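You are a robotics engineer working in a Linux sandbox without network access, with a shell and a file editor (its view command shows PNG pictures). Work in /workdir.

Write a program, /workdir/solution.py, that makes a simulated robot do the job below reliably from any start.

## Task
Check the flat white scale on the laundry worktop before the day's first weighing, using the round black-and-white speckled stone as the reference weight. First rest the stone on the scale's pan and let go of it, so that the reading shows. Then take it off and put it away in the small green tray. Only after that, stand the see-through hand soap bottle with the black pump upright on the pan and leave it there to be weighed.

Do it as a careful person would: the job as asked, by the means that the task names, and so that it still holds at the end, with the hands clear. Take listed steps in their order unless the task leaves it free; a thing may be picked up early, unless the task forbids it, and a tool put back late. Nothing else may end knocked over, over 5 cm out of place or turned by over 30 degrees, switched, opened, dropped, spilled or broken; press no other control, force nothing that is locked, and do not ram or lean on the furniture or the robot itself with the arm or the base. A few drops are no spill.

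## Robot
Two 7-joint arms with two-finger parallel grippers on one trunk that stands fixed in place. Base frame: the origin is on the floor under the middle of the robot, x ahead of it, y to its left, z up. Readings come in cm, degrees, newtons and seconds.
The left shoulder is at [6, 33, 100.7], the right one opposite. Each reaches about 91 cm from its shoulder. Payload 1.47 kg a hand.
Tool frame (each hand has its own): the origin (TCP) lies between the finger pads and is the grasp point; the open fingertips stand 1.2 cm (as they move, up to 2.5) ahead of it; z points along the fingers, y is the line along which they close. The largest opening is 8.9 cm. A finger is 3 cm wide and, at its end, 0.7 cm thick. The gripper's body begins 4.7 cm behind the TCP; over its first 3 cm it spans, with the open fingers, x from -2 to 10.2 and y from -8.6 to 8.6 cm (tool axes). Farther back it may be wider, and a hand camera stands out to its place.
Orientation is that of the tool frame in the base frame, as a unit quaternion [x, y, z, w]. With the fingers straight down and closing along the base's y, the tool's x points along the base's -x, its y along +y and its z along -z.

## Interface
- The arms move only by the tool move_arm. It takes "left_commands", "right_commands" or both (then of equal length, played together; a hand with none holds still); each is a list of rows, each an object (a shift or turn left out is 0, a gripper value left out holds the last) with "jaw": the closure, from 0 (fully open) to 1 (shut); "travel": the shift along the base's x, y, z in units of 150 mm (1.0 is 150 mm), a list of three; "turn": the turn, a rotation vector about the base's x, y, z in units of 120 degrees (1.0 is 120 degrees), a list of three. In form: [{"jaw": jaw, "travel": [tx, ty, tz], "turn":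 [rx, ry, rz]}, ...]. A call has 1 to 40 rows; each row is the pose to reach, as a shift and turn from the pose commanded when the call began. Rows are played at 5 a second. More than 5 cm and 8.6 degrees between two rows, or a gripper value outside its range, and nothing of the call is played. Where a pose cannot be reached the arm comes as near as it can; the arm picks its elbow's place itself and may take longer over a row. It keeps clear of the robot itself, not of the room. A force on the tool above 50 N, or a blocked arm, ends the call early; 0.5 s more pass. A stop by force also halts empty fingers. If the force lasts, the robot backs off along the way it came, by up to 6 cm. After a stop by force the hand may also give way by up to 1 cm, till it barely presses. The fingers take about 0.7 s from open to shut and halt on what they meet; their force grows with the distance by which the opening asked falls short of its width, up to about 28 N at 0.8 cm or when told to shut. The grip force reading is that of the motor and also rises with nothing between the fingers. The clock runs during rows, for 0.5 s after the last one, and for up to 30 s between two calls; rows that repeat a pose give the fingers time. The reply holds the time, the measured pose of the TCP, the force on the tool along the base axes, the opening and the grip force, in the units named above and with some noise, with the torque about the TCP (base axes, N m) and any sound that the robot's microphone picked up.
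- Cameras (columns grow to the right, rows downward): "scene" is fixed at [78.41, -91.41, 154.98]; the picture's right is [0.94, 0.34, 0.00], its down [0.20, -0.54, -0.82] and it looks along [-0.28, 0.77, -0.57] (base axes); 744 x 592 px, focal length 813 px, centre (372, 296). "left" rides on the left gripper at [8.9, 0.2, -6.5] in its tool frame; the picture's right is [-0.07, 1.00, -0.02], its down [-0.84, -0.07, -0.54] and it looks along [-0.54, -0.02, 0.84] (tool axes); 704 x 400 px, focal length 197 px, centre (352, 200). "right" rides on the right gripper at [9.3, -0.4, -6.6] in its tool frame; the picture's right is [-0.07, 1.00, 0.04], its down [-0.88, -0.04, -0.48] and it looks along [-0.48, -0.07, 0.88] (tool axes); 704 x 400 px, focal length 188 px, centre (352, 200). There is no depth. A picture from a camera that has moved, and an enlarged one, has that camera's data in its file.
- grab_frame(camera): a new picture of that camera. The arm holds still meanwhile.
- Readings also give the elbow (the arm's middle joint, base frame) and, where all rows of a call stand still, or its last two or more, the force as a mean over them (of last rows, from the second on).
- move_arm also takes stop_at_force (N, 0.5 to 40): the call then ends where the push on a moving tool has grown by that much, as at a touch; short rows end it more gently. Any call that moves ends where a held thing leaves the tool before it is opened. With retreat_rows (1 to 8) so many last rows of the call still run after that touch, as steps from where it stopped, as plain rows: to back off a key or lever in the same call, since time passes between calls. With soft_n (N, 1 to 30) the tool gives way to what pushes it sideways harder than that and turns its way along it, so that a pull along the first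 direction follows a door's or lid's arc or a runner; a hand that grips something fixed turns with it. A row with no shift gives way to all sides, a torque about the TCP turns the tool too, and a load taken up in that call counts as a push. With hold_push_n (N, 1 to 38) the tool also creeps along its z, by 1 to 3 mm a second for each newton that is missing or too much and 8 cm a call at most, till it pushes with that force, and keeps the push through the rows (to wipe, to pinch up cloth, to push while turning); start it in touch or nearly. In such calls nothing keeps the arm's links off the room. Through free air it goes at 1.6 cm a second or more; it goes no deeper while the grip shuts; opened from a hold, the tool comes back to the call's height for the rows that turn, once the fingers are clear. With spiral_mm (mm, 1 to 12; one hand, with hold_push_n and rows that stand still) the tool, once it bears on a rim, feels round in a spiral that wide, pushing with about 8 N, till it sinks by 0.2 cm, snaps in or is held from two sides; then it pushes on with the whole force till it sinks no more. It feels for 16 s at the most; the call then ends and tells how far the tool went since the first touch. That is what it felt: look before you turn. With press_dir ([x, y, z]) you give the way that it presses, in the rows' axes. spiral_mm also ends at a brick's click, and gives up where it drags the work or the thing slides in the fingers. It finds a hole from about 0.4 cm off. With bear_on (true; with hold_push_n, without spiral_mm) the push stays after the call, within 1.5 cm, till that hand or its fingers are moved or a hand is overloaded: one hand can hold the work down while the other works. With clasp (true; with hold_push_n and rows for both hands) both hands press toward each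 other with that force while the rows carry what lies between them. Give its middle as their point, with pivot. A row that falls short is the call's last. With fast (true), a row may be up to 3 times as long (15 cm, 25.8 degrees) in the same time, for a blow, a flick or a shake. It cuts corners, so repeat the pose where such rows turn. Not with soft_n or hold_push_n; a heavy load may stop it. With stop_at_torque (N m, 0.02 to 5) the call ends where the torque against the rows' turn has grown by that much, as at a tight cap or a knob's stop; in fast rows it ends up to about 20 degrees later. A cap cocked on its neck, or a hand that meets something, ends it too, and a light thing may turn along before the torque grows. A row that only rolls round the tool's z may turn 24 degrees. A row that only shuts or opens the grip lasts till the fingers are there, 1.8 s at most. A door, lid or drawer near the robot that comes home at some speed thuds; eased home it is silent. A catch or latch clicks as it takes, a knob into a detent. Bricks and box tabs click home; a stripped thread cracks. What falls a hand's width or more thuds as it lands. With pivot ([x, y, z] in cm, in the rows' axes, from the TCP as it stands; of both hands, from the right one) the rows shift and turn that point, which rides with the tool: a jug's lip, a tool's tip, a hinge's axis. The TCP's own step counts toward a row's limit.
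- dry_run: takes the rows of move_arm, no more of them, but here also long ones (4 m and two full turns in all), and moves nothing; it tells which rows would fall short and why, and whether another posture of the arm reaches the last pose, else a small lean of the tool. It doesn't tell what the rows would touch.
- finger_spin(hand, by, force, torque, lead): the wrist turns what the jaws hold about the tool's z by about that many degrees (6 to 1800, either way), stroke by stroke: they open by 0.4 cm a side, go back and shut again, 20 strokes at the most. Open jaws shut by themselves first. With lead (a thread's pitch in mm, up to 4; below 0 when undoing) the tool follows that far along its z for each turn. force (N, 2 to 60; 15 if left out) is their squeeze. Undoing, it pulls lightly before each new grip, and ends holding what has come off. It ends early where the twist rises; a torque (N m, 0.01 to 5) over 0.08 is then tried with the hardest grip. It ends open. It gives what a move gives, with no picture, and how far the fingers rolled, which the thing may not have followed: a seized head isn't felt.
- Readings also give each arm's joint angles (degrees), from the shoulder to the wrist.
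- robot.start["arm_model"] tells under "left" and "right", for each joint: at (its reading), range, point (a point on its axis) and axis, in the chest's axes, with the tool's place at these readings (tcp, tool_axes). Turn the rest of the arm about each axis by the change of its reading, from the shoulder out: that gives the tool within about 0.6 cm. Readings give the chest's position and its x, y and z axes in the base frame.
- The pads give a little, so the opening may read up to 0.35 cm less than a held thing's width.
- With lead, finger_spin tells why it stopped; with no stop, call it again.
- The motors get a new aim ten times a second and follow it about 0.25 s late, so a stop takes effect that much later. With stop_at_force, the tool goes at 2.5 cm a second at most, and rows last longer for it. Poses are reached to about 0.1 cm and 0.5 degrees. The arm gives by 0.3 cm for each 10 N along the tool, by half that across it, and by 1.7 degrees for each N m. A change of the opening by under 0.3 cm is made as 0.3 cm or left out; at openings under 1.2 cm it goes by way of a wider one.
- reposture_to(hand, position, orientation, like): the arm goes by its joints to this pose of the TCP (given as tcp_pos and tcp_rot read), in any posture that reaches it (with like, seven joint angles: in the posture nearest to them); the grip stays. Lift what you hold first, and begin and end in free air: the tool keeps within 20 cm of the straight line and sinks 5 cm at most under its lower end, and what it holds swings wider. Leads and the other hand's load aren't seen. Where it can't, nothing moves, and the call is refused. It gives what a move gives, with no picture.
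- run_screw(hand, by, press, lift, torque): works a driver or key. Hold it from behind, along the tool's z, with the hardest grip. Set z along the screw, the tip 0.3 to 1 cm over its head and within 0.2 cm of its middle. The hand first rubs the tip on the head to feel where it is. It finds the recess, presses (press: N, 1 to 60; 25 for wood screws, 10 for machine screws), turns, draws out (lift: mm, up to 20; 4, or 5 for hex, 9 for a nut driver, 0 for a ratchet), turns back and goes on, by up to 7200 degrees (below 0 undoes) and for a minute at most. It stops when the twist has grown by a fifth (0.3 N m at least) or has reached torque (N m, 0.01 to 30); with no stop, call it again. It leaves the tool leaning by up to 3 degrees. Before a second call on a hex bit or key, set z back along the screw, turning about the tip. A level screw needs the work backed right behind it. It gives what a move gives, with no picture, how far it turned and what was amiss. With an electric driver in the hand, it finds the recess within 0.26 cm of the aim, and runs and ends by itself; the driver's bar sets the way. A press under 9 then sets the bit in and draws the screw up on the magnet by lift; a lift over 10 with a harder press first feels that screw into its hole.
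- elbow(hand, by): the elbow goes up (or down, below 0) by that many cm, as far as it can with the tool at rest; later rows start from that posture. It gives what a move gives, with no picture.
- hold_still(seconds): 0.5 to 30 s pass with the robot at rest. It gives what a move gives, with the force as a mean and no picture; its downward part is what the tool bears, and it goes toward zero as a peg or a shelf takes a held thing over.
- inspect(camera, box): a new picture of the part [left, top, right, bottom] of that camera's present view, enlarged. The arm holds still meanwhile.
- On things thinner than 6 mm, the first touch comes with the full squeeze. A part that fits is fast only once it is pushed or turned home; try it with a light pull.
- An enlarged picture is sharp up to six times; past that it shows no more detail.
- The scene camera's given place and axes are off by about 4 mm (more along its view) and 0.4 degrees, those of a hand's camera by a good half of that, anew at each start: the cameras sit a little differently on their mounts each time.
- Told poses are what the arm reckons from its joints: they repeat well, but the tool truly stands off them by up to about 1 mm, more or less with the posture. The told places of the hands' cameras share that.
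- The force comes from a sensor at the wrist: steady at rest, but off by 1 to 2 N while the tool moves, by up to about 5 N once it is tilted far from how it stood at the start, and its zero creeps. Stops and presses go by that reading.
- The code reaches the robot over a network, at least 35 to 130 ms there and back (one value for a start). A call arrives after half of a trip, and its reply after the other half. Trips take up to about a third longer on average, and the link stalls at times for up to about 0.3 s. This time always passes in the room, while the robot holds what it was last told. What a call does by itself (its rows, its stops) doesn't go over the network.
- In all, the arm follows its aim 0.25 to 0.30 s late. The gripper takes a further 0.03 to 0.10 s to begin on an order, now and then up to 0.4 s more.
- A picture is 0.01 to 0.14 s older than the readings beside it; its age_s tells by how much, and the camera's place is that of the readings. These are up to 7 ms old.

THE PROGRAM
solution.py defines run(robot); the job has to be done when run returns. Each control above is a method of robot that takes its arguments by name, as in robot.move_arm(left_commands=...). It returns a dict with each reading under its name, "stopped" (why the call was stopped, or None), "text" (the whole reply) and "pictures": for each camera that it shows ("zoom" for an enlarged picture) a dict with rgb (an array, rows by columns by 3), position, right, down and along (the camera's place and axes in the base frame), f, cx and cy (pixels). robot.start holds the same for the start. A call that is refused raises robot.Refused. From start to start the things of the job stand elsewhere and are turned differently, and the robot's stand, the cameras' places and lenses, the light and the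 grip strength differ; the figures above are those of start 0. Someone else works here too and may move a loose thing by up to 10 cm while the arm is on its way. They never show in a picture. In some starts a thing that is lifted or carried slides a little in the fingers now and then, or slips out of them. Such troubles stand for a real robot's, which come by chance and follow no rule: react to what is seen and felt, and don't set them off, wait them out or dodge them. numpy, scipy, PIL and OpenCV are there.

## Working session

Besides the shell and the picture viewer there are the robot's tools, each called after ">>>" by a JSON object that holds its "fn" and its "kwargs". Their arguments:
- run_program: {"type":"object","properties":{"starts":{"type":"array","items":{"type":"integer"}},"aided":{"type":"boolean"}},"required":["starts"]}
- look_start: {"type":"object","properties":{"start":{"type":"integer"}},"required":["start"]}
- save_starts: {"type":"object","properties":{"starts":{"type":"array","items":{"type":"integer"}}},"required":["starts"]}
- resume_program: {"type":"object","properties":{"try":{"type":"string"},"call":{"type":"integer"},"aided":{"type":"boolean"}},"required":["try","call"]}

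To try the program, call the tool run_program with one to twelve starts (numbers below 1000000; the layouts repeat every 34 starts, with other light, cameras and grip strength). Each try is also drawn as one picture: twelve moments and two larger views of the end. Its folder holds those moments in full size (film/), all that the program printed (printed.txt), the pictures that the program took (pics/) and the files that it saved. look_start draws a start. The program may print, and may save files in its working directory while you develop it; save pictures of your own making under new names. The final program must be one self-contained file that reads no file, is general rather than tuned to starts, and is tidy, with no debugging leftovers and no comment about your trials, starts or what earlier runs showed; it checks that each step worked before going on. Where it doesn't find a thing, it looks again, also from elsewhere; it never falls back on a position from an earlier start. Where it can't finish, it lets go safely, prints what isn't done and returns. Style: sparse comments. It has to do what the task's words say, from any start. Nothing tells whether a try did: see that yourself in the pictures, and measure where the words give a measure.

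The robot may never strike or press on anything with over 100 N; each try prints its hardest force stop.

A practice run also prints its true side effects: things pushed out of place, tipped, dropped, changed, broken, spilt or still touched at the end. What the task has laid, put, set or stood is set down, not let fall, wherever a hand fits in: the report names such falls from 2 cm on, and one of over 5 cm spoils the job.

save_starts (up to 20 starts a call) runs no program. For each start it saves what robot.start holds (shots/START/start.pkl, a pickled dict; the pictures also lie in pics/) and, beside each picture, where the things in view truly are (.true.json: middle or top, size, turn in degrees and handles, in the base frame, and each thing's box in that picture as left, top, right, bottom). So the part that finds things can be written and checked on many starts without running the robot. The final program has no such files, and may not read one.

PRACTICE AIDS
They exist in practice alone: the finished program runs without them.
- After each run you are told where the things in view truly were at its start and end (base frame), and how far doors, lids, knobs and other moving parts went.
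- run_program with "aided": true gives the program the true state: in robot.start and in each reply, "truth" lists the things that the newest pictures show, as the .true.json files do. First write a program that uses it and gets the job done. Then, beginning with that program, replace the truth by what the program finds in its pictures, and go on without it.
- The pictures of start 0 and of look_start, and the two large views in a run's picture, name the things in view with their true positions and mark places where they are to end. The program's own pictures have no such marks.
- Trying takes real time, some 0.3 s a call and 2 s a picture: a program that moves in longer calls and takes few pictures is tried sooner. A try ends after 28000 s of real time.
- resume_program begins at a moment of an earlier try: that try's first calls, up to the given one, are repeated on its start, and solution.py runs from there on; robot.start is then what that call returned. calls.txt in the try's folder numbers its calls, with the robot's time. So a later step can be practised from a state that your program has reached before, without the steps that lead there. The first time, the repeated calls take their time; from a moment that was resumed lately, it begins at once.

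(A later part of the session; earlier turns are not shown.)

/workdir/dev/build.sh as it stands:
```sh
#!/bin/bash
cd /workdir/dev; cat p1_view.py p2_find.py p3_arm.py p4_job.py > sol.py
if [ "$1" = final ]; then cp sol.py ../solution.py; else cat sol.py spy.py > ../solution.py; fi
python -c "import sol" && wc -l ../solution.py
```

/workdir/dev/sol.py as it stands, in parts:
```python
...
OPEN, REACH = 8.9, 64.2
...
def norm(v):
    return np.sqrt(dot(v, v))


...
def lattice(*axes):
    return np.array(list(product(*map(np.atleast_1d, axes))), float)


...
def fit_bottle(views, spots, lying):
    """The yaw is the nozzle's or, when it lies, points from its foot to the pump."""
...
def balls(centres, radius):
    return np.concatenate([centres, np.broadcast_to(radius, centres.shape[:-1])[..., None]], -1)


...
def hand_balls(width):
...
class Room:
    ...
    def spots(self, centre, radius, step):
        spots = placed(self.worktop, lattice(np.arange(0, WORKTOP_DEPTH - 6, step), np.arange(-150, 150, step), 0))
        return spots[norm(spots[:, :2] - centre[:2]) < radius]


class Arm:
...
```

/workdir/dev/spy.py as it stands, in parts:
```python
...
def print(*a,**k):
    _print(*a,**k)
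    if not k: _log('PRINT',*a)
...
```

>>> {"fn": "run_program", "kwargs": {"starts": [2051,2052,2053,2054,2055,2056,2057,2059,2060,2061,2062]}}

```text
start 2051: the program ran to its end; ended at 240 s after 181 calls; force stops 0; side effects: none; picture: runs/039_start2051/film.png
truly, at the start (base frame, cm): massage stone middle [57.8, -58.9, 93.0], turned -165.0 degrees; bench scale pan top [36.5, -68.4, 92.6], turned -134.0 degrees; trinket tray middle [58.6, -41.2, 91.6], turned 140.0 degrees; hand soap bottle middle [25.6, -85.7, 99.9], turned -142.0 degrees; linen guest cloth middle [69.5, -23.2, 90.8], its own corners [[69.5, -40.8, 90.8], [86.5, -24.0, 90.9], [69.7, -6.6, 90.8], [52.7, -23.4, 90.9]], 100% lying open; bench scale tare button middle [25.2, -65.1, 92.7], slid to -0.0 (shut 0.0, open 0.2)
truly, at the end (base frame, cm): massage stone middle [58.9, -41.5, 93.4], turned -104.0 degrees; bench scale pan top [36.5, -68.4, 92.6], turned -134.0 degrees; trinket tray middle [58.6, -41.2, 91.6], turned 140.0 degrees; hand soap bottle middle [36.5, -68.4, 101.7], turned -100.0 degrees; refill beaker middle [14.9, -73.6, 94.5], turned 46.0 degrees; hand soap pump middle [35.6, -68.5, 112.6], slid to -0.0 (shut 0.0, open 1.1); bench scale tare button middle [25.2, -65.1, 92.7], slid to -0.0 (shut 0.0, open 0.2); bench scale middle [35.2, -67.1, 91.7], turned -134.0 degrees; shampoo canister tap middle [28.9, -89.2, 112.2], turned to 0.0 degrees (shut 0.0, open 90.0)
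truly, parts that move: bench scale tare button slides from 0 (shut) to 2 (open) mm: -0 at the start, -0 to -0 on the way, -0 at the end; hand soap pump slides from 0 (shut) to 11 (open) mm: -0 at the start, -0 to -0 on the way, -0 at the end; shampoo canister tap turns from 0 (shut) to 90 (open) degrees: 0 at the start, 0 to 0 on the way, 0 at the end; shower gel canister tap turns from 0 (shut) to 90 (open) degrees: 0 at the start, 0 to 0 on the way, 0 at the end; laundry unit third top drawer slides from 0 (shut) to 390 (open) mm: 38.2 at the start, 38.2 to 38.2 on the way, 38.2 at the end; laundry unit third third drawer slides from 0 (shut) to 390 (open) mm: 31.3 at the start, 31.3 to 31.3 on the way, 31.3 at the end
Done.

start 2052: the program ran to its end; ended at 300 s after 232 calls; force stops 0; side effects: none; picture: runs/039_start2052/film.png
truly, at the start (base frame, cm): massage stone middle [54.7, 5.3, 93.1], turned -103.0 degrees; bench scale pan top [66.9, -30.5, 92.7], turned -98.0 degrees; trinket tray middle [75.6, 1.4, 91.7], turned -54.0 degrees; hand soap bottle middle [61.9, -68.5, 100.1], turned -142.0 degrees; refill beaker middle [53.8, -46.9, 94.7], turned 83.0 degrees; bench scale tare button middle [55.8, -34.4, 92.8], slid to -0.0 (shut 0.0, open 0.2); hand soap pump middle [61.2, -67.9, 111.0], slid to -0.0 (shut 0.0, open 1.1); bench scale middle [65.1, -30.2, 91.8], turned -98.0 degrees; refill beaker middle [51.5, -66.8, 94.7], turned 83.0 degrees; shampoo canister tap middle [74.5, -50.7, 112.4], turned to 0.0 degrees (shut 0.0, open 90.0)
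truly, at the end (base frame, cm): massage stone middle [75.9, 1.0, 93.5], turned -116.0 degrees; bench scale pan top [66.9, -30.5, 92.7], turned -98.0 degrees; trinket tray middle [75.6, 1.4, 91.7], turned -54.0 degrees; hand soap bottle middle [66.7, -30.2, 101.9], turned -150.0 degrees; hand soap pump middle [66.0, -29.5, 112.8], slid to -0.0 (shut 0.0, open 1.1); bench scale tare button middle [55.8, -34.4, 92.8], slid to -0.0 (shut 0.0, open 0.2); bench scale middle [65.1, -30.2, 91.8], turned -98.0 degrees; refill beaker middle [53.8, -46.9, 94.7], turned 83.0 degrees; shampoo canister tap middle [74.5, -50.7, 112.4], turned to 0.0 degrees (shut 0.0, open 90.0); press dial middle [62.7, 53.8, 94.4], turned to 0.0 degrees (shut 0.0, open 180.0)
truly, parts that move: bench scale tare button slides from 0 (shut) to 2 (open) mm: -0 at the start, -0 to -0 on the way, -0 at the end; hand soap pump slides from 0 (shut) to 11 (open) mm: -0 at the start, -0 to -0 on the way, -0 at the end; shampoo canister tap turns from 0 (shut) to 90 (open) degrees: 0 at the start, 0 to 0 on the way, 0 at the end; press dial turns from 0 (shut) to 180 (open) degrees: 0 at the start, 0 to 0 on the way, 0 at the end; shower gel canister tap turns from 0 (shut) to 90 (open) degrees: 0 at the start, 0 to 0 on the way, 0 at the end; laundry unit third top drawer slides from 0 (shut) to 390 (open) mm: 0 at the start, 0 to 0 on the way, 0 at the end; laundry unit third third drawer slides from 0 (shut) to 390 (open) mm: 0 at the start, 0 to 0 on the way, 0 at the end
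Trying again: the bottle is no longer where it was.
Trying again: the bottle is no longer where it was.
Done.

start 2053: the program ran to its end; ended at 280 s after 214 calls; force stops 0; side effects: none; picture: runs/039_start2053/film.png
truly, at the start (base frame, cm): massage stone middle [28.6, -49.9, 91.3], turned -142.0 degrees; bench scale pan top [43.9, -63.0, 90.9], turned -134.0 degrees; trinket tray middle [62.0, -37.3, 89.9], turned 5.0 degrees; hand soap bottle middle [22.1, -89.7, 98.2], turned -62.0 degrees; hand soap pump middle [21.5, -90.3, 109.1], slid to -0.0 (shut 0.0, open 1.1); refill beaker middle [18.0, -68.0, 92.8], turned -7.0 degrees; shampoo canister tap middle [37.4, -84.6, 110.5], turned to 0.0 degrees (shut 0.0, open 90.0); refill beaker middle [9.3, -85.9, 92.8], turned 51.0 degrees; bench scale tare button middle [32.5, -59.8, 91.0], slid to -0.0 (shut 0.0, open 0.2); shower gel canister tap middle [24.8, -100.2, 110.5], turned to 0.0 degrees (shut 0.0, open 90.0); bench scale middle [42.6, -61.7, 90.0], turned -134.0 degrees
truly, at the end (base frame, cm): massage stone middle [61.9, -37.4, 91.7], turned 125.0 degrees; bench scale pan top [43.9, -63.0, 90.9], turned -134.0 degrees; trinket tray middle [62.0, -37.3, 89.9], turned 5.0 degrees; hand soap bottle middle [43.9, -62.9, 100.0], turned -50.0 degrees; hand soap pump middle [43.4, -63.7, 110.9], slid to -0.0 (shut 0.0, open 1.1); bench scale tare button middle [32.5, -59.8, 91.0], slid to -0.0 (shut 0.0, open 0.2); bench scale middle [42.6, -61.7, 90.0], turned -134.0 degrees; refill beaker middle [18.0, -68.0, 92.8], turned -7.0 degrees; shampoo canister tap middle [37.4, -84.6, 110.5], turned to 0.0 degrees (shut 0.0, open 90.0); laundry unit third top drawer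 middle [61.4, -38.6, 73.9], slid to 0.0 (shut 0.0, open 39.0)
truly, parts that move: hand soap pump slides from 0 (shut) to 11 (open) mm: -0 at the start, -0 to -0 on the way, -0 at the end; shampoo canister tap turns from 0 (shut) to 90 (open) degrees: 0 at the start, 0 to 0 on the way, 0 at the end; bench scale tare button slides from 0 (shut) to 2 (open) mm: -0 at the start, -0 to -0 on the way, -0 at the end; shower gel canister tap turns from 0 (shut) to 90 (open) degrees: 0 at the start, 0 to 0 on the way, 0 at the end; laundry unit third top drawer slides from 0 (shut) to 390 (open) mm: 0 at the start, 0 to 0 on the way, 0 at the end; laundry unit third third drawer slides from 0 (shut) to 390 (open) mm: 0 at the start, 0 to 0 on the way, 0 at the end
Trying again: the hand met something on its way to the stone.
Done.

start 2054: the program ran to its end; ended at 238 s after 186 calls; force stops 0; side effects: none; picture: runs/039_start2054/film.png
truly, at the start (base frame, cm): massage stone middle [66.0, 11.2, 92.9], turned -128.0 degrees; bench scale pan top [70.9, -27.3, 92.5], turned -105.0 degrees; trinket tray middle [71.7, -4.5, 91.5], turned 63.0 degrees; hand soap bottle middle [70.0, -55.4, 99.8], turned 54.0 degrees; bench scale tare button middle [59.4, -29.9, 92.6], slid to -0.0 (shut 0.0, open 0.2)
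truly, at the end (base frame, cm): massage stone middle [71.8, -4.9, 93.3], turned -160.0 degrees; bench scale pan top [70.9, -27.3, 92.5], turned -105.0 degrees; trinket tray middle [71.7, -4.5, 91.5], turned 63.0 degrees; hand soap bottle middle [70.3, -27.3, 101.6], turned 42.0 degrees; bench scale tare button middle [59.4, -29.9, 92.6], slid to -0.0 (shut 0.0, open 0.2); hand soap pump middle [71.1, -27.8, 112.5], slid to -0.0 (shut 0.0, open 1.1); bench scale middle [69.2, -26.9, 91.6], turned -105.0 degrees; refill beaker middle [58.1, -44.9, 94.4], turned 88.0 degrees; shampoo canister tap middle [79.0, -47.1, 112.1], turned to 0.0 degrees (shut 0.0, open 90.0); press dial middle [59.3, 56.2, 94.2], turned to 0.0 degrees (shut 0.0, open 180.0)
truly, parts that move: bench scale tare button slides from 0 (shut) to 2 (open) mm: -0 at the start, -0 to -0 on the way, -0 at the end; press dial turns from 0 (shut) to 180 (open) degrees: 0 at the start, 0 to 0 on the way, 0 at the end; hand soap pump slides from 0 (shut) to 11 (open) mm: -0 at the start, -0 to -0 on the way, -0 at the end; shower gel canister tap turns from 0 (shut) to 90 (open) degrees: 0 at the start, 0 to 0 on the way, 0 at the end; shampoo canister tap turns from 0 (shut) to 90 (open) degrees: 0 at the start, 0 to 0 on the way, 0 at the end; laundry unit third top drawer slides from 0 (shut) to 390 (open) mm: 0 at the start, 0 to 0 on the way, 0 at the end; laundry unit third third drawer slides from 0 (shut) to 390 (open) mm: 0 at the start, 0 to 0 on the way, 0 at the end
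Done.

start 2055: the program ran to its end; ended at 293 s after 214 calls; force stops 0; side effects: none; picture: runs/039_start2055/film.png
truly, at the start (base frame, cm): massage stone middle [42.3, -74.1, 91.5], turned 132.0 degrees; bench scale pan top [27.6, -84.0, 91.0], turned -149.0 degrees; trinket tray middle [60.3, -67.6, 90.0], turned 149.0 degrees; hand soap bottle middle [0.9, -99.3, 98.4], turned 115.0 degrees; linen guest cloth middle [50.4, -41.8, 89.3], its own corners [[50.0, -59.4, 89.3], [67.4, -43.0, 89.3], [51.0, -25.2, 89.3], [33.6, -41.7, 89.4]], 100% lying open; press dial middle [64.9, -18.3, 92.7], turned to 0.0 degrees (shut 0.0, open 180.0); bench scale middle [26.7, -82.5, 90.1], turned -149.0 degrees; bench scale tare button middle [17.6, -77.9, 91.1], slid to -0.0 (shut 0.0, open 0.2); laundry unit third top drawer middle [37.7, -64.1, 74.1], slid to 0.0 (shut 0.0, open 39.0); check stamp middle [67.7, -76.8, 93.0], turned -136.0 degrees; ink pad middle [56.3, -85.2, 89.9], turned 44.0 degrees
truly, at the end (base frame, cm): massage stone middle [60.9, -67.7, 91.9], turned -116.0 degrees; bench scale pan top [27.6, -84.0, 91.0], turned -149.0 degrees; trinket tray middle [60.3, -67.6, 90.0], turned 149.0 degrees; hand soap bottle middle [27.8, -84.1, 100.2], turned 84.0 degrees; bench scale tare button middle [17.6, -77.9, 91.1], slid to -0.0 (shut 0.0, open 0.2); hand soap pump middle [28.8, -83.9, 111.1], slid to -0.0 (shut 0.0, open 1.1); bench scale middle [26.7, -82.5, 90.1], turned -149.0 degrees; refill beaker middle [-5.2, -91.1, 93.0], turned 44.0 degrees; shampoo canister tap middle [8.6, -107.0, 110.7], turned to 0.0 degrees (shut 0.0, open 90.0)
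truly, parts that move: press dial turns from 0 (shut) to 180 (open) degrees: 0 at the start, 0 to 0 on the way, 0 at the end; bench scale tare button slides from 0 (shut) to 2 (open) mm: -0 at the start, -0 to -0 on the way, -0 at the end; laundry unit third top drawer slides from 0 (shut) to 390 (open) mm: 0 at the start, 0 to 0 on the way, 0 at the end; hand soap pump slides from 0 (shut) to 11 (open) mm: -0 at the start, -0 to -0 on the way, -0 at the end; shampoo canister tap turns from 0 (shut) to 90 (open) degrees: 0 at the start, 0 to 0 on the way, 0 at the end; shower gel canister tap turns from 0 (shut) to 90 (open) degrees: 0 at the start, 0 to 0 on the way, 0 at the end; laundry unit third third drawer slides from 0 (shut) to 390 (open) mm: 0 at the start, 0 to 0 on the way, 0 at the end
Trying again: the bottle isn't held firmly.
Done.

start 2056: the program ran to its end; ended at 242 s after 180 calls; force stops 0; side effects: none; picture: runs/039_start2056/film.png
truly, at the start (base frame, cm): massage stone middle [51.2, -28.5, 91.5], turned -131.0 degrees; bench scale pan top [41.3, -54.9, 91.1], turned -133.0 degrees; trinket tray middle [60.1, -42.5, 90.1], turned -124.0 degrees; hand soap bottle middle [34.2, -70.9, 98.4], turned 95.0 degrees; hand soap pump middle [35.1, -70.6, 109.3], slid to -0.0 (shut 0.0, open 1.1); bench scale tare button middle [29.9, -51.8, 91.2], slid to -0.0 (shut 0.0, open 0.2); bench scale middle [39.9, -53.6, 90.2], turned -133.0 degrees; refill beaker middle [18.8, -73.0, 93.0], turned 49.0 degrees; shampoo canister tap middle [33.7, -87.9, 110.7], turned to 0.0 degrees (shut 0.0, open 90.0); ink pad middle [69.1, -53.3, 90.0], turned 49.0 degrees
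truly, at the end (base frame, cm): massage stone middle [60.2, -42.9, 91.9], turned -173.0 degrees; bench scale pan top [41.3, -54.9, 91.1], turned -133.0 degrees; trinket tray middle [60.1, -42.5, 90.1], turned -124.0 degrees; hand soap bottle middle [41.3, -54.8, 100.2], turned 123.0 degrees; hand soap pump middle [41.9, -54.1, 111.1], slid to -0.0 (shut 0.0, open 1.1); bench scale tare button middle [29.9, -51.8, 91.2], slid to -0.0 (shut 0.0, open 0.2); bench scale middle [39.9, -53.6, 90.2], turned -133.0 degrees
truly, parts that move: hand soap pump slides from 0 (shut) to 11 (open) mm: -0 at the start, -0 to -0 on the way, -0 at the end; bench scale tare button slides from 0 (shut) to 2 (open) mm: -0 at the start, -0 to -0 on the way, -0 at the end; shampoo canister tap turns from 0 (shut) to 90 (open) degrees: 0 at the start, 0 to 0 on the way, 0 at the end; shower gel canister tap turns from 0 (shut) to 90 (open) degrees: 0 at the start, 0 to 0 on the way, 0 at the end; laundry unit third top drawer slides from 0 (shut) to 390 (open) mm: 0 at the start, 0 to 0 on the way, 0 at the end; laundry unit third third drawer slides from 0 (shut) to 390 (open) mm: 0 at the start, 0 to 0 on the way, 0 at the end
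Done.

start 2057: the program ran to its end; ended at 224 s after 181 calls; force stops 0; side effects: none; picture: runs/039_start2057/film.png
truly, at the start (base frame, cm): massage stone middle [53.4, 9.1, 93.0], turned -64.0 degrees; bench scale pan top [66.7, -14.7, 92.6], turned -97.0 degrees; trinket tray middle [71.3, 5.3, 91.6], turned -161.0 degrees; hand soap bottle middle [73.1, -31.4, 100.0], turned 163.0 degrees; bench scale tare button middle [55.7, -18.9, 92.7], slid to -0.0 (shut 0.0, open 0.2); linen guest cloth middle [63.9, 30.4, 90.9], its own corners [[76.3, 18.0, 90.9], [76.4, 41.9, 90.9], [52.3, 42.3, 90.9], [52.1, 18.4, 90.9]], 100% lying open; hand soap pump middle [73.1, -30.5, 110.9], slid to -0.0 (shut 0.0, open 1.1); bench scale middle [64.9, -14.4, 91.7], turned -97.0 degrees; refill beaker middle [61.1, -43.8, 94.6], turned 91.0 degrees
truly, at the end (base frame, cm): massage stone middle [71.7, 5.1, 93.4], turned -77.0 degrees; bench scale pan top [66.7, -14.7, 92.6], turned -97.0 degrees; trinket tray middle [71.3, 5.3, 91.6], turned -161.0 degrees; hand soap bottle middle [66.6, -14.6, 101.8], turned 180.0 degrees; hand soap pump middle [66.4, -13.6, 112.7], slid to -0.0 (shut 0.0, open 1.1); bench scale tare button middle [55.7, -18.9, 92.7], slid to -0.0 (shut 0.0, open 0.2); bench scale middle [64.9, -14.4, 91.7], turned -97.0 degrees; press dial middle [56.9, 57.1, 94.3], turned to 0.0 degrees (shut 0.0, open 180.0); refill beaker middle [61.1, -43.8, 94.6], turned 91.0 degrees
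truly, parts that move: bench scale tare button slides from 0 (shut) to 2 (open) mm: -0 at the start, -0 to -0 on the way, -0 at the end; hand soap pump slides from 0 (shut) to 11 (open) mm: -0 at the start, -0 to -0 on the way, -0 at the end; press dial turns from 0 (shut) to 180 (open) degrees: 0 at the start, 0 to 0 on the way, 0 at the end; shampoo canister tap turns from 0 (shut) to 90 (open) degrees: 0 at the start, 0 to 0 on the way, 0 at the end; shower gel canister tap turns from 0 (shut) to 90 (open) degrees: 0 at the start, 0 to 0 on the way, 0 at the end; laundry unit third top drawer slides from 0 (shut) to 390 (open) mm: 0 at the start, 0 to 0 on the way, 0 at the end; laundry unit third third drawer slides from 0 (shut) to 390 (open) mm: 0 at the start, 0 to 0 on the way, 0 at the end
Done.

start 2059: the program ran to its end; ended at 249 s after 200 calls; force stops 0; side effects: none; picture: runs/039_start2059/film.png
truly, at the start (base frame, cm): massage stone middle [65.8, -13.5, 92.2], turned 72.0 degrees; bench scale pan top [78.3, -40.1, 91.7], turned -79.0 degrees; trinket tray middle [78.3, -19.1, 90.7], turned 93.0 degrees; hand soap bottle middle [77.4, -59.7, 99.1], turned 38.0 degrees; press dial middle [62.8, 36.6, 93.4], turned to 0.0 degrees (shut 0.0, open 180.0); bench scale tare button middle [69.1, -47.5, 91.8], slid to -0.0 (shut 0.0, open 0.2)
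truly, at the end (base frame, cm): massage stone middle [78.1, -19.0, 92.6], turned 37.0 degrees; bench scale pan top [78.3, -40.1, 91.7], turned -79.0 degrees; trinket tray middle [78.3, -19.1, 90.7], turned 93.0 degrees; hand soap bottle middle [78.2, -40.3, 100.9], turned 52.0 degrees; bench scale tare button middle [69.1, -47.5, 91.8], slid to -0.0 (shut 0.0, open 0.2); hand soap pump middle [79.1, -40.6, 111.8], slid to -0.0 (shut 0.0, open 1.1); bench scale middle [76.5, -40.5, 90.8], turned -79.0 degrees; refill beaker middle [65.8, -66.7, 93.7], turned 36.0 degrees; shampoo canister tap middle [86.6, -65.8, 111.4], turned to 0.0 degrees (shut 0.0, open 90.0); press dial middle [62.8, 36.6, 93.4], turned to 0.0 degrees (shut 0.0, open 180.0)
truly, parts that move: press dial turns from 0 (shut) to 180 (open) degrees: 0 at the start, 0 to 0 on the way, 0 at the end; bench scale tare button slides from 0 (shut) to 2 (open) mm: -0 at the start, -0 to -0 on the way, -0 at the end; hand soap pump slides from 0 (shut) to 11 (open) mm: -0 at the start, -0 to -0 on the way, -0 at the end; shampoo canister tap turns from 0 (shut) to 90 (open) degrees: 0 at the start, 0 to 0 on the way, 0 at the end; shower gel canister tap turns from 0 (shut) to 90 (open) degrees: 0 at the start, 0 to 0 on the way, 0 at the end; laundry unit third top drawer slides from 0 (shut) to 390 (open) mm: 36 at the start, 36 to 36 on the way, 36 at the end; laundry unit third third drawer slides from 0 (shut) to 390 (open) mm: 54.1 at the start, 54.1 to 54.1 on the way, 54.1 at the end
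Trying again: the bottle is no longer where it was.
Done.

start 2060: the program ran to its end; ended at 254 s after 191 calls; force stops 0; side effects: none; picture: runs/039_start2060/film.png
truly, at the start (base frame, cm): massage stone middle [33.1, -54.9, 92.3], turned -113.0 degrees; bench scale pan top [32.3, -81.2, 91.9], turned -138.0 degrees; trinket tray middle [46.1, -47.7, 90.9], turned -62.0 degrees; hand soap bottle middle [6.8, -106.8, 99.2], turned 122.0 degrees; linen guest cloth middle [65.2, -30.7, 90.1], its own corners [[66.5, -48.1, 90.1], [82.2, -30.1, 90.2], [64.1, -14.1, 90.1], [48.4, -32.1, 90.2]], 100% lying open; laundry unit third top drawer middle [49.8, -50.0, 74.9], slid to 6.27 (shut 0.0, open 39.0); press dial middle [77.4, -5.9, 93.6], turned to 0.0 degrees (shut 0.0, open 180.0); folded duster middle [45.3, -44.9, 72.2]
truly, at the end (base frame, cm): massage stone middle [46.1, -48.0, 92.7], turned -128.0 degrees; bench scale pan top [32.3, -81.2, 91.9], turned -138.0 degrees; trinket tray middle [46.1, -47.7, 90.9], turned -62.0 degrees; hand soap bottle middle [32.5, -81.1, 101.0], turned 132.0 degrees; bench scale tare button middle [21.2, -77.1, 92.0], slid to -0.0 (shut 0.0, open 0.2); hand soap pump middle [33.0, -80.3, 111.9], slid to -0.0 (shut 0.0, open 1.1); refill beaker middle [16.8, -90.7, 93.8], turned 32.0 degrees; bench scale middle [31.1, -79.8, 91.0], turned -138.0 degrees; shampoo canister tap middle [29.8, -99.6, 111.5], turned to 0.0 degrees (shut 0.0, open 90.0); refill beaker middle [1.7, -100.3, 93.8], turned 50.0 degrees
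truly, parts that move: laundry unit third top drawer slides from 0 (shut) to 390 (open) mm: 62.7 at the start, 62.7 to 62.7 on the way, 62.7 at the end; press dial turns from 0 (shut) to 180 (open) degrees: 0 at the start, 0 to 0 on the way, 0 at the end; shampoo canister tap turns from 0 (shut) to 90 (open) degrees: 0 at the start, 0 to 0 on the way, 0 at the end; bench scale tare button slides from 0 (shut) to 2 (open) mm: -0 at the start, -0 to -0 on the way, -0 at the end; hand soap pump slides from 0 (shut) to 11 (open) mm: -0 at the start, -0 to -0 on the way, -0 at the end; shower gel canister tap turns from 0 (shut) to 90 (open) degrees: 0 at the start, 0 to 0 on the way, 0 at the end; laundry unit third third drawer slides from 0 (shut) to 390 (open) mm: 0 at the start, 0 to 0 on the way, 0 at the end
Done.

start 2061: the program ran to its end; ended at 250 s after 182 calls; force stops 0; side effects: none; picture: runs/039_start2061/film.png
truly, at the start (base frame, cm): massage stone middle [36.3, -53.2, 91.3], turned -27.0 degrees; bench scale pan top [29.1, -83.7, 90.8], turned -155.0 degrees; trinket tray middle [44.4, -72.2, 89.8], turned 30.0 degrees; hand soap bottle middle [11.4, -111.7, 98.2], turned -128.0 degrees; linen guest cloth middle [59.3, -44.2, 89.1], its own corners [[58.2, -61.7, 89.1], [76.2, -46.0, 89.1], [60.5, -27.6, 89.1], [42.5, -43.3, 89.2]], 100% lying open; bench scale tare button middle [19.8, -76.5, 90.9], slid to -0.0 (shut 0.0, open 0.2); bench scale middle [28.4, -82.0, 89.9], turned -155.0 degrees
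truly, at the end (base frame, cm): massage stone middle [44.6, -72.1, 91.7], turned -26.0 degrees; bench scale pan top [29.1, -83.7, 90.8], turned -155.0 degrees; trinket tray middle [44.4, -72.2, 89.8], turned 30.0 degrees; hand soap bottle middle [29.0, -83.8, 100.0], turned -124.0 degrees; hand soap pump middle [28.0, -83.5, 110.9], slid to -0.0 (shut 0.0, open 1.1); bench scale tare button middle [19.8, -76.5, 90.9], slid to -0.0 (shut 0.0, open 0.2); bench scale middle [28.4, -82.0, 89.9], turned -155.0 degrees; laundry unit third top drawer middle [45.7, -65.9, 73.9], slid to 0.0 (shut 0.0, open 39.0); linen guest cloth middle [59.3, -44.2, 89.1], its own corners [[58.2, -61.7, 89.1], [76.2, -46.0, 89.1], [60.5, -27.6, 89.1], [42.5, -43.3, 89.2]], 100% lying open; ink pad middle [55.2, -86.0, 89.7], turned 42.0 degrees; refill beaker middle [1.8, -91.2, 92.8], turned 42.0 degrees; check stamp middle [66.9, -78.0, 92.8], turned -138.0 degrees
truly, parts that move: bench scale tare button slides from 0 (shut) to 2 (open) mm: -0 at the start, -0 to -0 on the way, -0 at the end; press dial turns from 0 (shut) to 180 (open) degrees: 0 at the start, 0 to 0 on the way, 0 at the end; shampoo canister tap turns from 0 (shut) to 90 (open) degrees: 0 at the start, 0 to 0 on the way, 0 at the end; hand soap pump slides from 0 (shut) to 11 (open) mm: -0 at the start, -0 to -0 on the way, -0 at the end; shower gel canister tap turns from 0 (shut) to 90 (open) degrees: 0 at the start, 0 to 0 on the way, 0 at the end; laundry unit third top drawer slides from 0 (shut) to 390 (open) mm: 0 at the start, 0 to 0 on the way, 0 at the end; laundry unit third third drawer slides from 0 (shut) to 390 (open) mm: 0 at the start, 0 to 0 on the way, 0 at the end
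Done.

start 2062: the program ran to its end; ended at 230 s after 179 calls; force stops 0; side effects: none; picture: runs/039_start2062/film.png
truly, at the start (base frame, cm): massage stone middle [77.9, -17.4, 91.5], turned 138.0 degrees; bench scale pan top [85.3, -43.8, 91.1], turned -78.0 degrees; trinket tray middle [92.2, -19.9, 90.1], turned 77.0 degrees; hand soap bottle middle [65.2, -62.7, 98.5], turned -119.0 degrees; hand soap pump middle [64.3, -62.5, 109.3], slid to -0.0 (shut 0.0, open 1.1); bench scale tare button middle [76.3, -51.3, 91.2], slid to -0.0 (shut 0.0, open 0.2)
truly, at the end (base frame, cm): massage stone middle [92.0, -20.2, 91.9], turned -170.0 degrees; bench scale pan top [85.3, -43.8, 91.1], turned -78.0 degrees; trinket tray middle [92.2, -19.9, 90.1], turned 77.0 degrees; hand soap bottle middle [85.2, -43.8, 100.3], turned -46.0 degrees; hand soap pump middle [84.8, -44.6, 111.1], slid to -0.0 (shut 0.0, open 1.1); bench scale tare button middle [76.3, -51.3, 91.2], slid to -0.0 (shut 0.0, open 0.2); bench scale middle [83.6, -44.2, 90.2], turned -78.0 degrees; refill beaker middle [72.1, -70.2, 93.1], turned 68.0 degrees; shampoo canister tap middle [90.1, -74.3, 110.8], turned to 0.0 degrees (shut 0.0, open 90.0)
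truly, parts that move: hand soap pump slides from 0 (shut) to 11 (open) mm: -0 at the start, -0 to -0 on the way, -0 at the end; bench scale tare button slides from 0 (shut) to 2 (open) mm: -0 at the start, -0 to -0 on the way, -0 at the end; shampoo canister tap turns from 0 (shut) to 90 (open) degrees: 0 at the start, 0 to 0 on the way, 0 at the end; shower gel canister tap turns from 0 (shut) to 90 (open) degrees: 0 at the start, 0 to 0 on the way, 0 at the end; laundry unit third top drawer slides from 0 (shut) to 390 (open) mm: 0 at the start, 0 to 0 on the way, 0 at the end; press dial turns from 0 (shut) to 180 (open) degrees: 0 at the start, 0 to 0 on the way, 0 at the end; laundry unit third third drawer slides from 0 (shut) to 390 (open) mm: 28.1 at the start, 28.1 to 28.1 on the way, 28.1 at the end
Done.
```

```bash
cd /workdir/runs && for s in 2052 2059 2053 2055; do echo == $s; ls 039_start$s/pics | grep png | tr '\n' ' '; echo; done; sed -n 165,200p 039_start2052/calls.txt | cut -c1-200
```

```text
== 2052
000_left.png 000_right.png 000_scene.png 010_right.png 015_right.png 021_right.png 026_right.png 032_right.png 033_scene.png 039_right.png 040_scene.png 043_zoom.png 047_zoom.png 052_right.png 056_right.png 065_right.png 066_scene.png 072_right.png 073_scene.png 084_right.png 085_scene.png 092_zoom.png 097_right.png 098_scene.png 101_zoom.png 104_zoom.png 111_right.png 115_right.png 123_right.png 124_scene.png 130_right.png 131_scene.png 141_right.png 142_scene.png 147_right.png 152_right.png 158_right.png 164_right.png 169_right.png 170_scene.png 175_right.png 176_scene.png 182_right.png 185_right.png 196_right.png 197_scene.png 203_right.png 206_right.png 217_right.png 218_scene.png 224_right.png 227_right.png 233_right.png 234_scene.png 241_right.png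 242_scene.png 250_right.png 251_scene.png 257_zoom.png 
== 2059
000_left.png 000_right.png 000_scene.png 009_right.png 014_right.png 020_right.png 026_right.png 027_scene.png 033_right.png 034_scene.png 037_zoom.png 041_zoom.png 046_right.png 050_right.png 059_right.png 060_scene.png 066_right.png 067_scene.png 078_right.png 079_scene.png 086_zoom.png 092_right.png 093_scene.png 096_zoom.png 100_zoom.png 105_right.png 109_right.png 117_right.png 118_scene.png 124_right.png 125_scene.png 135_right.png 136_scene.png 141_right.png 147_right.png 152_right.png 158_right.png 159_scene.png 164_right.png 165_scene.png 171_right.png 175_right.png 186_right.png 187_scene.png 193_right.png 196_right.png 202_right.png 203_scene.png 209_right.png 210_scene.png 218_right.png 219_scene.png 225_zoom.png 
== 2053
000_left.png 000_right.png 000_scene.png 010_right.png 015_right.png 021_right.png 027_right.png 032_right.png 033_scene.png 039_right.png 040_scene.png 043_zoom.png 047_zoom.png 053_right.png 056_right.png 067_right.png 068_scene.png 071_zoom.png 075_zoom.png 081_right.png 084_right.png 093_right.png 094_scene.png 100_right.png 101_scene.png 111_right.png 112_scene.png 119_zoom.png 124_right.png 125_scene.png 128_zoom.png 131_zoom.png 137_right.png 140_right.png 148_right.png 149_scene.png 155_right.png 156_scene.png 166_right.png 167_scene.png 172_right.png 177_right.png 183_right.png 188_right.png 193_right.png 194_scene.png 199_right.png 200_scene.png 206_right.png 209_right.png 215_right.png 216_scene.png 222_right.png 223_scene.png 231_right.png 232_scene.png 238_zoom.png 
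== 2055
000_left.png 000_right.png 000_scene.png 010_right.png 016_right.png 022_right.png 027_right.png 028_scene.png 034_right.png 035_scene.png 038_zoom.png 042_zoom.png 047_right.png 051_right.png 060_right.png 061_scene.png 067_right.png 068_scene.png 079_right.png 080_scene.png 087_zoom.png 092_right.png 094_scene.png 097_zoom.png 100_zoom.png 106_right.png 110_right.png 118_right.png 119_scene.png 125_right.png 126_scene.png 131_right.png 132_scene.png 142_right.png 143_scene.png 148_right.png 154_right.png 159_right.png 165_right.png 170_right.png 171_scene.png 176_right.png 177_scene.png 182_right.png 185_right.png 199_right.png 200_scene.png 205_right.png 208_right.png 214_right.png 215_scene.png 221_right.png 222_scene.png 233_right.png 235_scene.png 241_zoom.png 
165 212.7 s hold_still
166 213.8 s hold_still
167 215.4 s move_arm
168 217.8 s move_arm
169 219.5 s move_arm
170 219.6 s dry_run
171 219.9 s dry_run
172 221.2 s move_arm
173 222.2 s hold_still
174 222.3 s grab_frame
175 222.5 s grab_frame
176 223.5 s dry_run
177 223.8 s dry_run
178 225.0 s move_arm
179 226.6 s move_arm
180 227.7 s hold_still
181 227.8 s grab_frame
182 230.6 s move_arm
183 231.7 s hold_still
184 231.8 s grab_frame
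185 233.2 s hold_still
186 234.3 s hold_still
187 235.9 s move_arm
188 238.4 s move_arm
189 240.0 s move_arm
190 240.1 s dry_run
191 240.4 s dry_run
192 241.7 s move_arm
193 242.7 s hold_still
194 242.8 s grab_frame
195 243.0 s grab_frame
196 244.0 s dry_run
197 244.3 s dry_run
198 245.7 s move_arm
199 247.3 s move_arm
200 248.4 s hold_still
```

```bash
cd /workdir/dev && cat > o_.py <<'E'
import cv2,numpy as np
R='../runs/039_start'
n=[('2052','175'),('2052','182'),('2052','185'),('2052','206'),('2052','227'),('2059','171'),('2059','175'),('2059','196')]
I=[cv2.imread(f'{R}{s}/pics/{k}_right.png') for s,k in n]
for im,(s,k) in zip(I,n): cv2.putText(im,s+' '+k,(5,20),0,.6,(0,255,255),2)
cv2.imwrite('a.png',np.vstack([np.hstack(I[i:i+2]) for i in range(0,8,2)]))
E
python o_.py
```

```text
(no output)
```

View /workdir/dev/a.png

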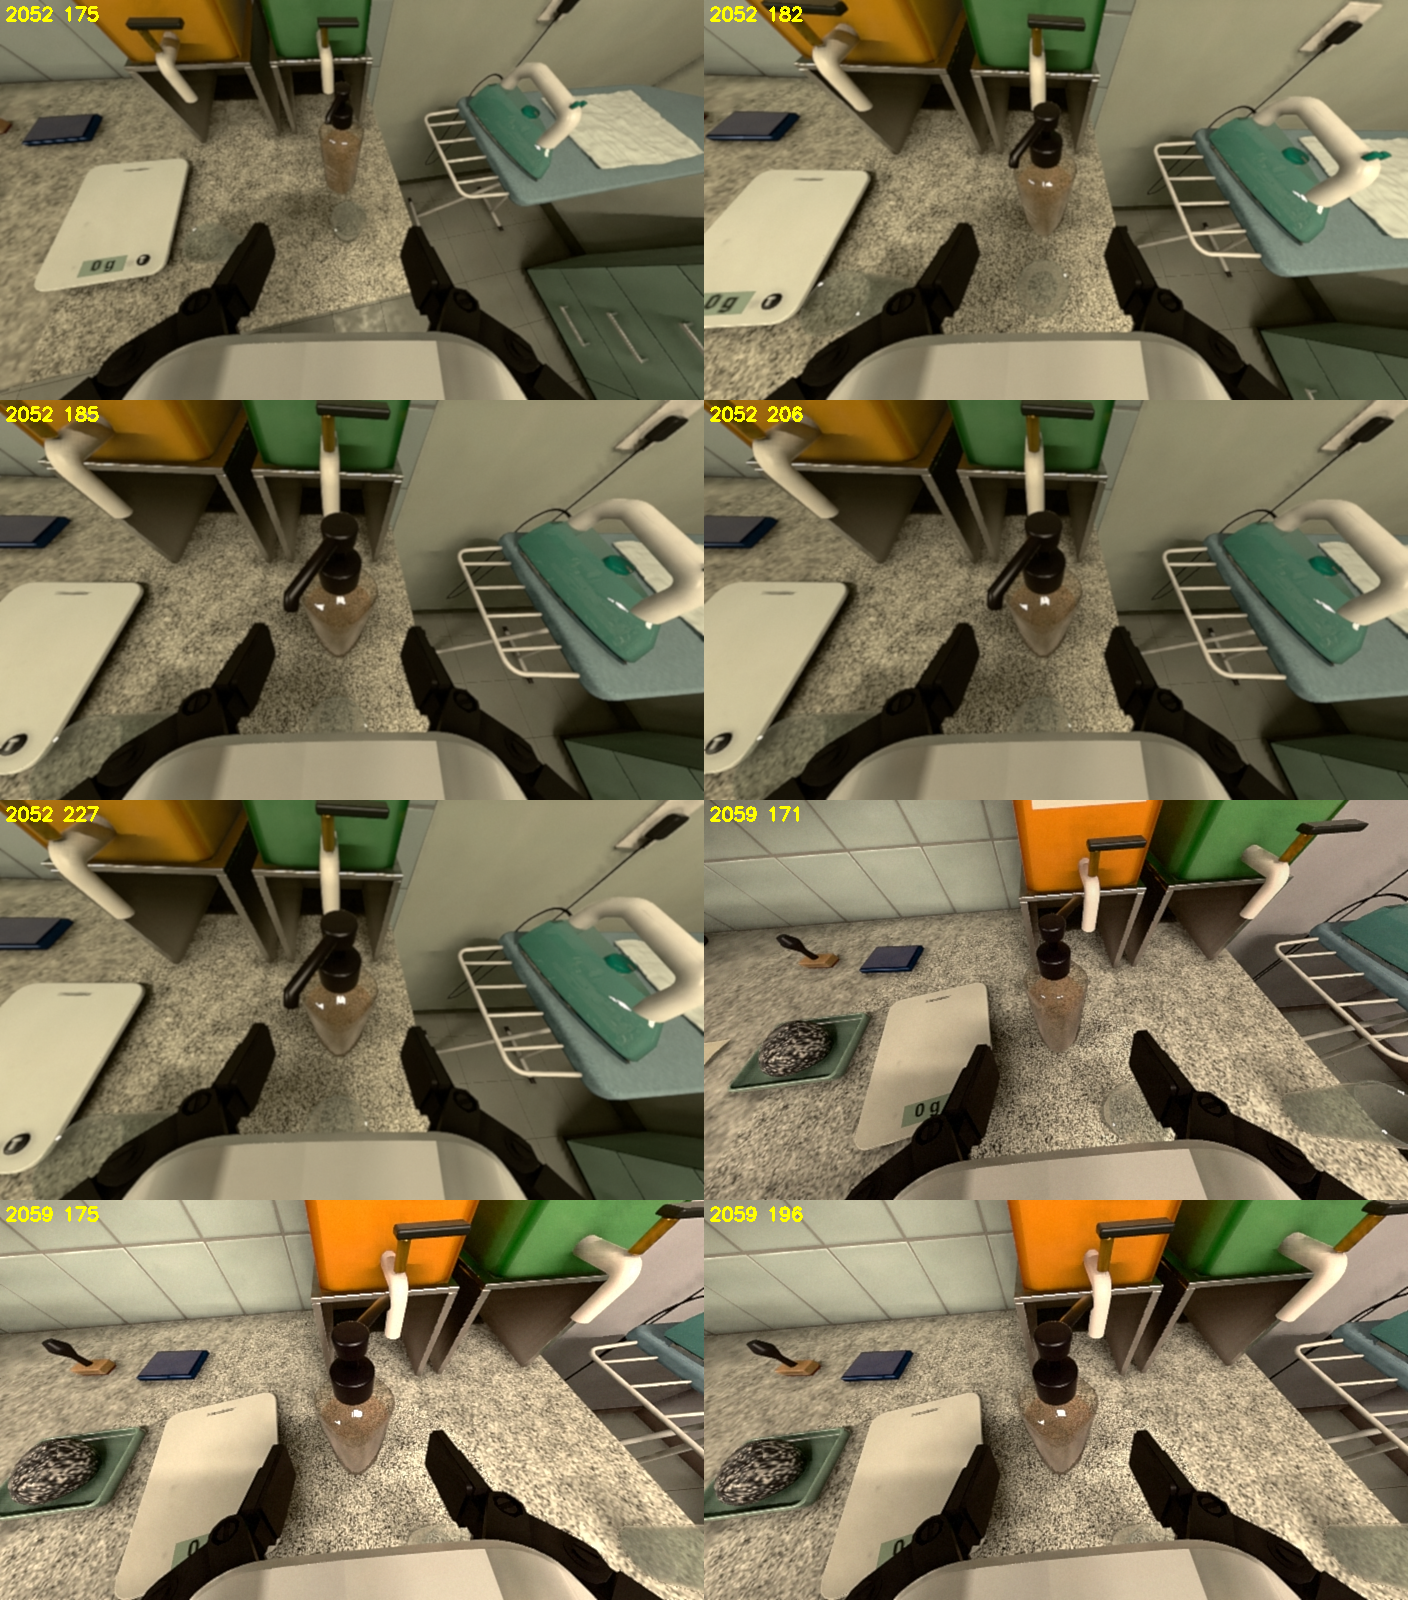

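```bash
cd /workdir/dev && cat ../runs/039_start2052/pics/185_right.json; echo; sed -n 1,40p t_g.py; cat rp.py
```

```text
{"position": [54.94, -67.37, 117.25], "right": [-0.1784, -0.9817, 0.0657], "down": [-0.8815, 0.1298, -0.4539], "along": [0.4371, -0.139, -0.8886], "f": 173.5, "cx": 352.0, "cy": 200.0, "age_s": 0.036}
from rp import *
class R: pass
def job_of(s,o=None):
    o=o or spy(s); r=R(); r.start=pickle.load(open(f'/workdir/shots/{s%34}/start.pkl','rb')); j=Job.__new__(Job); j.arms=[Arm(r,'left'),Arm(r,'right')]; j.failed=[]; j.allowance=.8
    j.room=Room(o['room']['worktop']); vars(j.room).update(o['room']); return j
if __name__=='__main__':
    j=job_of(21); arm=j.arms[1]; room=j.room; from t_cl import clutter_case; o=spy(21); room.clutter=clutter_case(o,survey_ids(o)[1])[1].clutter; print([(relative(room.dispensers[1],c[0]),c[1]) for c in room.clutter[:3]]); S=room.solids('bottle')
    for g in bottle_grasps(room.things['bottle']):
        P=g.poses.copy(); P[:,3]=wrap(P[:,3]); c=j.rate(arm,P,g.approach,g.hold.opening,S); i=c.argmin(); p=P[i]
        body=arm.body(p,arm.likely_joints(p),g.hold.opening,NO_BALLS); G=np.array([gap(body[:,None],*s) for s in S]); H=np.vstack([np.zeros((8,4)),hand_balls(OPEN)])
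        print(np.degrees(p[3:]),round(c[i],1),[(int(a),H[b].round(1).tolist(),round(float(G[a,b]),1)) for a,b in zip(*np.where(G<0.0))])
from common import *; import sys,time
from sol import *
np.set_printoptions(precision=1,suppress=True,linewidth=200)
N=dict(scale='bench scale',tray='trinket tray',stone='massage stone',bottle='hand soap bottle')
def runs(pat='*'): return sorted(os.path.dirname(f) for f in glob.glob(f'/workdir/runs/{pat}/spy.pkl'))
def spy(d):
    if isinstance(d,int): d=runs(f'*_start{d}')[-1]
    return pickle.load(open(d+'/spy.pkl','rb'))
def view(o,i,cls=None):
    l=o['L'][i]; return (cls or View)(l['pic'],l['balls'],l['pos']-l['pic']['position'])
def shown(v):
    im=v.rgb.astype(np.uint8).copy(); e=cv2.Canny(v.hidden.astype(np.uint8)*255,50,100)>0; im[e]=(255,0,0); return im
def survey_ids(o):
    out=[]
    for f in o['F']:
        if f[0]=='scale' and len(f[1])>=3 and f[1] not in out: out.append(f[1])
    return out
if __name__=='__main__':
    o=spy(int(sys.argv[1])); ids=list(map(int,sys.argv[2:]))
    sheet([cv2.resize(im,None,fx=400/im.shape[0],fy=400/im.shape[0],interpolation=cv2.INTER_AREA) for im in [shown(view(o,i,Picture)) for i in ids]],2,'a.png',.8)
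def crop(v,centre,rad,pts=(),size=330,img=None):
    c=v.pixel(np.array(centre,float)); h=v.f*rad/((np.array(centre)-v.pos)@v.axes[2]); k=size/(2*h)
    M=np.array([[k,0,size/2-k*c[0]],[0,k,size/2-k*c[1]]])
    src=np.uint8(255*(v.rgb/255)**.7) if img is None else np.dstack([np.uint8(np.nan_to_num(img)*255)]*3)
    im=cv2.warpAffine(src,M,(size,size),flags=cv2.INTER_CUBIC)
    for P,col in pts:
        for u in v.pixel(P): cv2.circle(im,tuple(int(round(x)) for x in M@[*u,1]),1,col,-1)
    return im
def tpose(o,i,name):
    t=o['L'][i]['T'][N[name]]; return np.r_[t['centre'][:2],t['foot_top_z'][0],t['yaw']*DEG]
```

>>> {"fn": "save_starts", "kwargs": {"starts": [2052,2059,2053,2055]}}

```text
shots/2052: start.pkl, pics/000_scene.true.json, pics/000_right.true.json, pics/000_left.true.json
shots/2059: start.pkl, pics/000_scene.true.json, pics/000_right.true.json, pics/000_left.true.json
shots/2053: start.pkl, pics/000_scene.true.json, pics/000_right.true.json, pics/000_left.true.json
shots/2055: start.pkl, pics/000_scene.true.json, pics/000_right.true.json, pics/000_left.true.json
```

```bash
cd /workdir/dev && cat > un.py <<'E'
from rp import *
import json
class R: pass
def load(d,name):
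    j=json.load(open(f'{d}/pics/{name}.json')); j['rgb']=cv2.imread(f'{d}/pics/{name}.png')[...,::-1].copy(); return j
def hview(s,name,cls=View,side='right'):
    d=sorted(glob.glob(f'/workdir/runs/*_start{s}'))[-1]; r=R(); r.start=pickle.load(open(f'/workdir/shots/{s}/start.pkl','rb'))
    a=Arm(r,side); p0=r.start['pictures'][side]; p=load(d,name)
    C0=np.array([p0[k] for k in('right','down','along')]); C=np.array([p[k] for k in('right','down','along')])
    off=a.axes@(np.array(p0['position'])-a.pose[:3]); axes=a.axes@C0.T@C; tcp=np.array(p['position'])-off@axes
    H=hand_balls(OPEN); return cls(p,balls(tcp+H[:,:3]@axes,H[:,3]))
if __name__=='__main__':
  for s,true,ids in ((2052,[61.9,-68.5,90.85],[175,182,185,196,203,206,217,224,227]),(2059,[77.4,-59.7,89.85],[164,171,175,186,193,196])):
    for i in ids:
        v=hview(s,f'{i}_right'); spots=np.array(true)+lattice(np.arange(-14,14.1),np.arange(-14,14.1),0); spots=spots[norm(spots-true)<14]
        out=[fit_bottle([v],sp,ly) for sp in (spots,np.array([true])) for ly in (False,True)]
        print(s,i,*['%.2f %s'%(o[0],o[1][:2]-true[:2]) for o in out])
E
python un.py
```

```text
2052 175 0.78 [ 0.1 -0.1] 0.37 [-1.5  0.4] 0.78 [ 0.1 -0.1] 0.37 [-2.1  1.5]
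2052 182 0.51 [-0.1  0.1] 0.31 [-3.9 -0.1] 0.51 [-0.1  0.1] 0.29 [-3.9 -0.4]
2052 185 0.42 [-0.1  0.1] 0.34 [6.8 6.7] 0.42 [-0.1  0.1] 0.26 [ 1.6 -0.5]
2052 196 0.65 [-0.  0.] 0.34 [-4.1  0.8] 0.65 [-0.  0.] 0.32 [1.1 1. ]
2052 203 0.50 [-0.1 -0. ] 0.31 [-3.8  0.2] 0.50 [-0.1 -0. ] 0.28 [-0.1 -0.7]
2052 206 0.43 [-0.1  0.1] 0.26 [ 8.6 -5. ] 0.43 [-0.1  0.1] 0.22 [0.9 0.3]
2052 217 0.66 [ 0. -0.] 0.35 [ 5.9 -3.3] 0.66 [ 0. -0.] 0.34 [-3.9  0.7]
2052 224 0.50 [-0.1  0. ] 0.31 [-3.8 -0.1] 0.50 [-0.1  0. ] 0.29 [-3.9 -0.3]
2052 227 0.43 [-0.1  0.1] 0.27 [ 8.9 -4.8] 0.43 [-0.1  0.1] 0.26 [ 0.9 -0.7]
2059 164 0.83 [ 0.3 -0.2] 0.39 [-0.9 -0. ] 0.83 [ 0.3 -0.2] 0.39 [-0.9 -0. ]
2059 171 0.61 [ 0.3 -0.2] 0.36 [  9.2 -10.6] 0.61 [ 0.3 -0.2] 0.31 [-2.6 -0.5]
2059 175 0.53 [ 0.2 -0.1] 0.32 [ 15.3 -10.2] 0.53 [ 0.2 -0.1] 0.25 [ 2.7 -1. ]
2059 186 0.76 [ 0.2 -0.1] 0.38 [-2.4 -0.3] 0.76 [ 0.2 -0.1] 0.33 [-2.7  0.2]
2059 193 0.60 [ 0.4 -0.2] 0.33 [ 9.  -9.9] 0.60 [ 0.4 -0.2] 0.33 [-2.8 -0.3]
2059 196 0.50 [ 0.2 -0.1] 0.36 [ 17.1 -11.6] 0.50 [ 0.2 -0.1] 0.25 [ 2.4 -1.1]
```

```bash
cd /workdir/dev && cp ../solution.py final_v1.py && ./build.sh
```

```text
1236 ../solution.py
```

>>> {"fn": "run_program", "kwargs": {"starts": [2052], "aided": true}}

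```text
start 2052: the program ran to its end; ended at 255 s after 192 calls; force stops 0; side effects: none; picture: runs/041_start2052/film.png
truly, at the start (base frame, cm): massage stone middle [54.7, 5.3, 93.1], turned -103.0 degrees; bench scale pan top [66.9, -30.5, 92.7], turned -98.0 degrees; trinket tray middle [75.6, 1.4, 91.7], turned -54.0 degrees; hand soap bottle middle [61.9, -68.5, 100.1], turned -142.0 degrees; refill beaker middle [53.8, -46.9, 94.7], turned 83.0 degrees; bench scale tare button middle [55.8, -34.4, 92.8], slid to -0.0 (shut 0.0, open 0.2); hand soap pump middle [61.2, -67.9, 111.0], slid to -0.0 (shut 0.0, open 1.1); bench scale middle [65.1, -30.2, 91.8], turned -98.0 degrees; refill beaker middle [51.5, -66.8, 94.7], turned 83.0 degrees; shampoo canister tap middle [74.5, -50.7, 112.4], turned to 0.0 degrees (shut 0.0, open 90.0)
truly, at the end (base frame, cm): massage stone middle [75.8, 1.0, 93.5], turned -115.0 degrees; bench scale pan top [66.9, -30.5, 92.7], turned -98.0 degrees; trinket tray middle [75.6, 1.4, 91.7], turned -54.0 degrees; hand soap bottle middle [66.6, -30.3, 101.9], turned -150.0 degrees; hand soap pump middle [65.8, -29.6, 112.8], slid to -0.0 (shut 0.0, open 1.1); bench scale tare button middle [55.8, -34.4, 92.8], slid to -0.0 (shut 0.0, open 0.2); bench scale middle [65.1, -30.2, 91.8], turned -98.0 degrees; refill beaker middle [53.8, -46.9, 94.7], turned 83.0 degrees; shampoo canister tap middle [74.5, -50.7, 112.4], turned to 0.0 degrees (shut 0.0, open 90.0); press dial middle [62.7, 53.8, 94.4], turned to 0.0 degrees (shut 0.0, open 180.0)
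truly, parts that move: bench scale tare button slides from 0 (shut) to 2 (open) mm: -0 at the start, -0 to -0 on the way, -0 at the end; hand soap pump slides from 0 (shut) to 11 (open) mm: -0 at the start, -0 to -0 on the way, -0 at the end; shampoo canister tap turns from 0 (shut) to 90 (open) degrees: 0 at the start, 0 to 0 on the way, 0 at the end; press dial turns from 0 (shut) to 180 (open) degrees: 0 at the start, 0 to 0 on the way, 0 at the end; shower gel canister tap turns from 0 (shut) to 90 (open) degrees: 0 at the start, 0 to 0 on the way, 0 at the end; laundry unit third top drawer slides from 0 (shut) to 390 (open) mm: 0 at the start, 0 to 0 on the way, 0 at the end; laundry unit third third drawer slides from 0 (shut) to 390 (open) mm: 0 at the start, 0 to 0 on the way, 0 at the end
Done.
```

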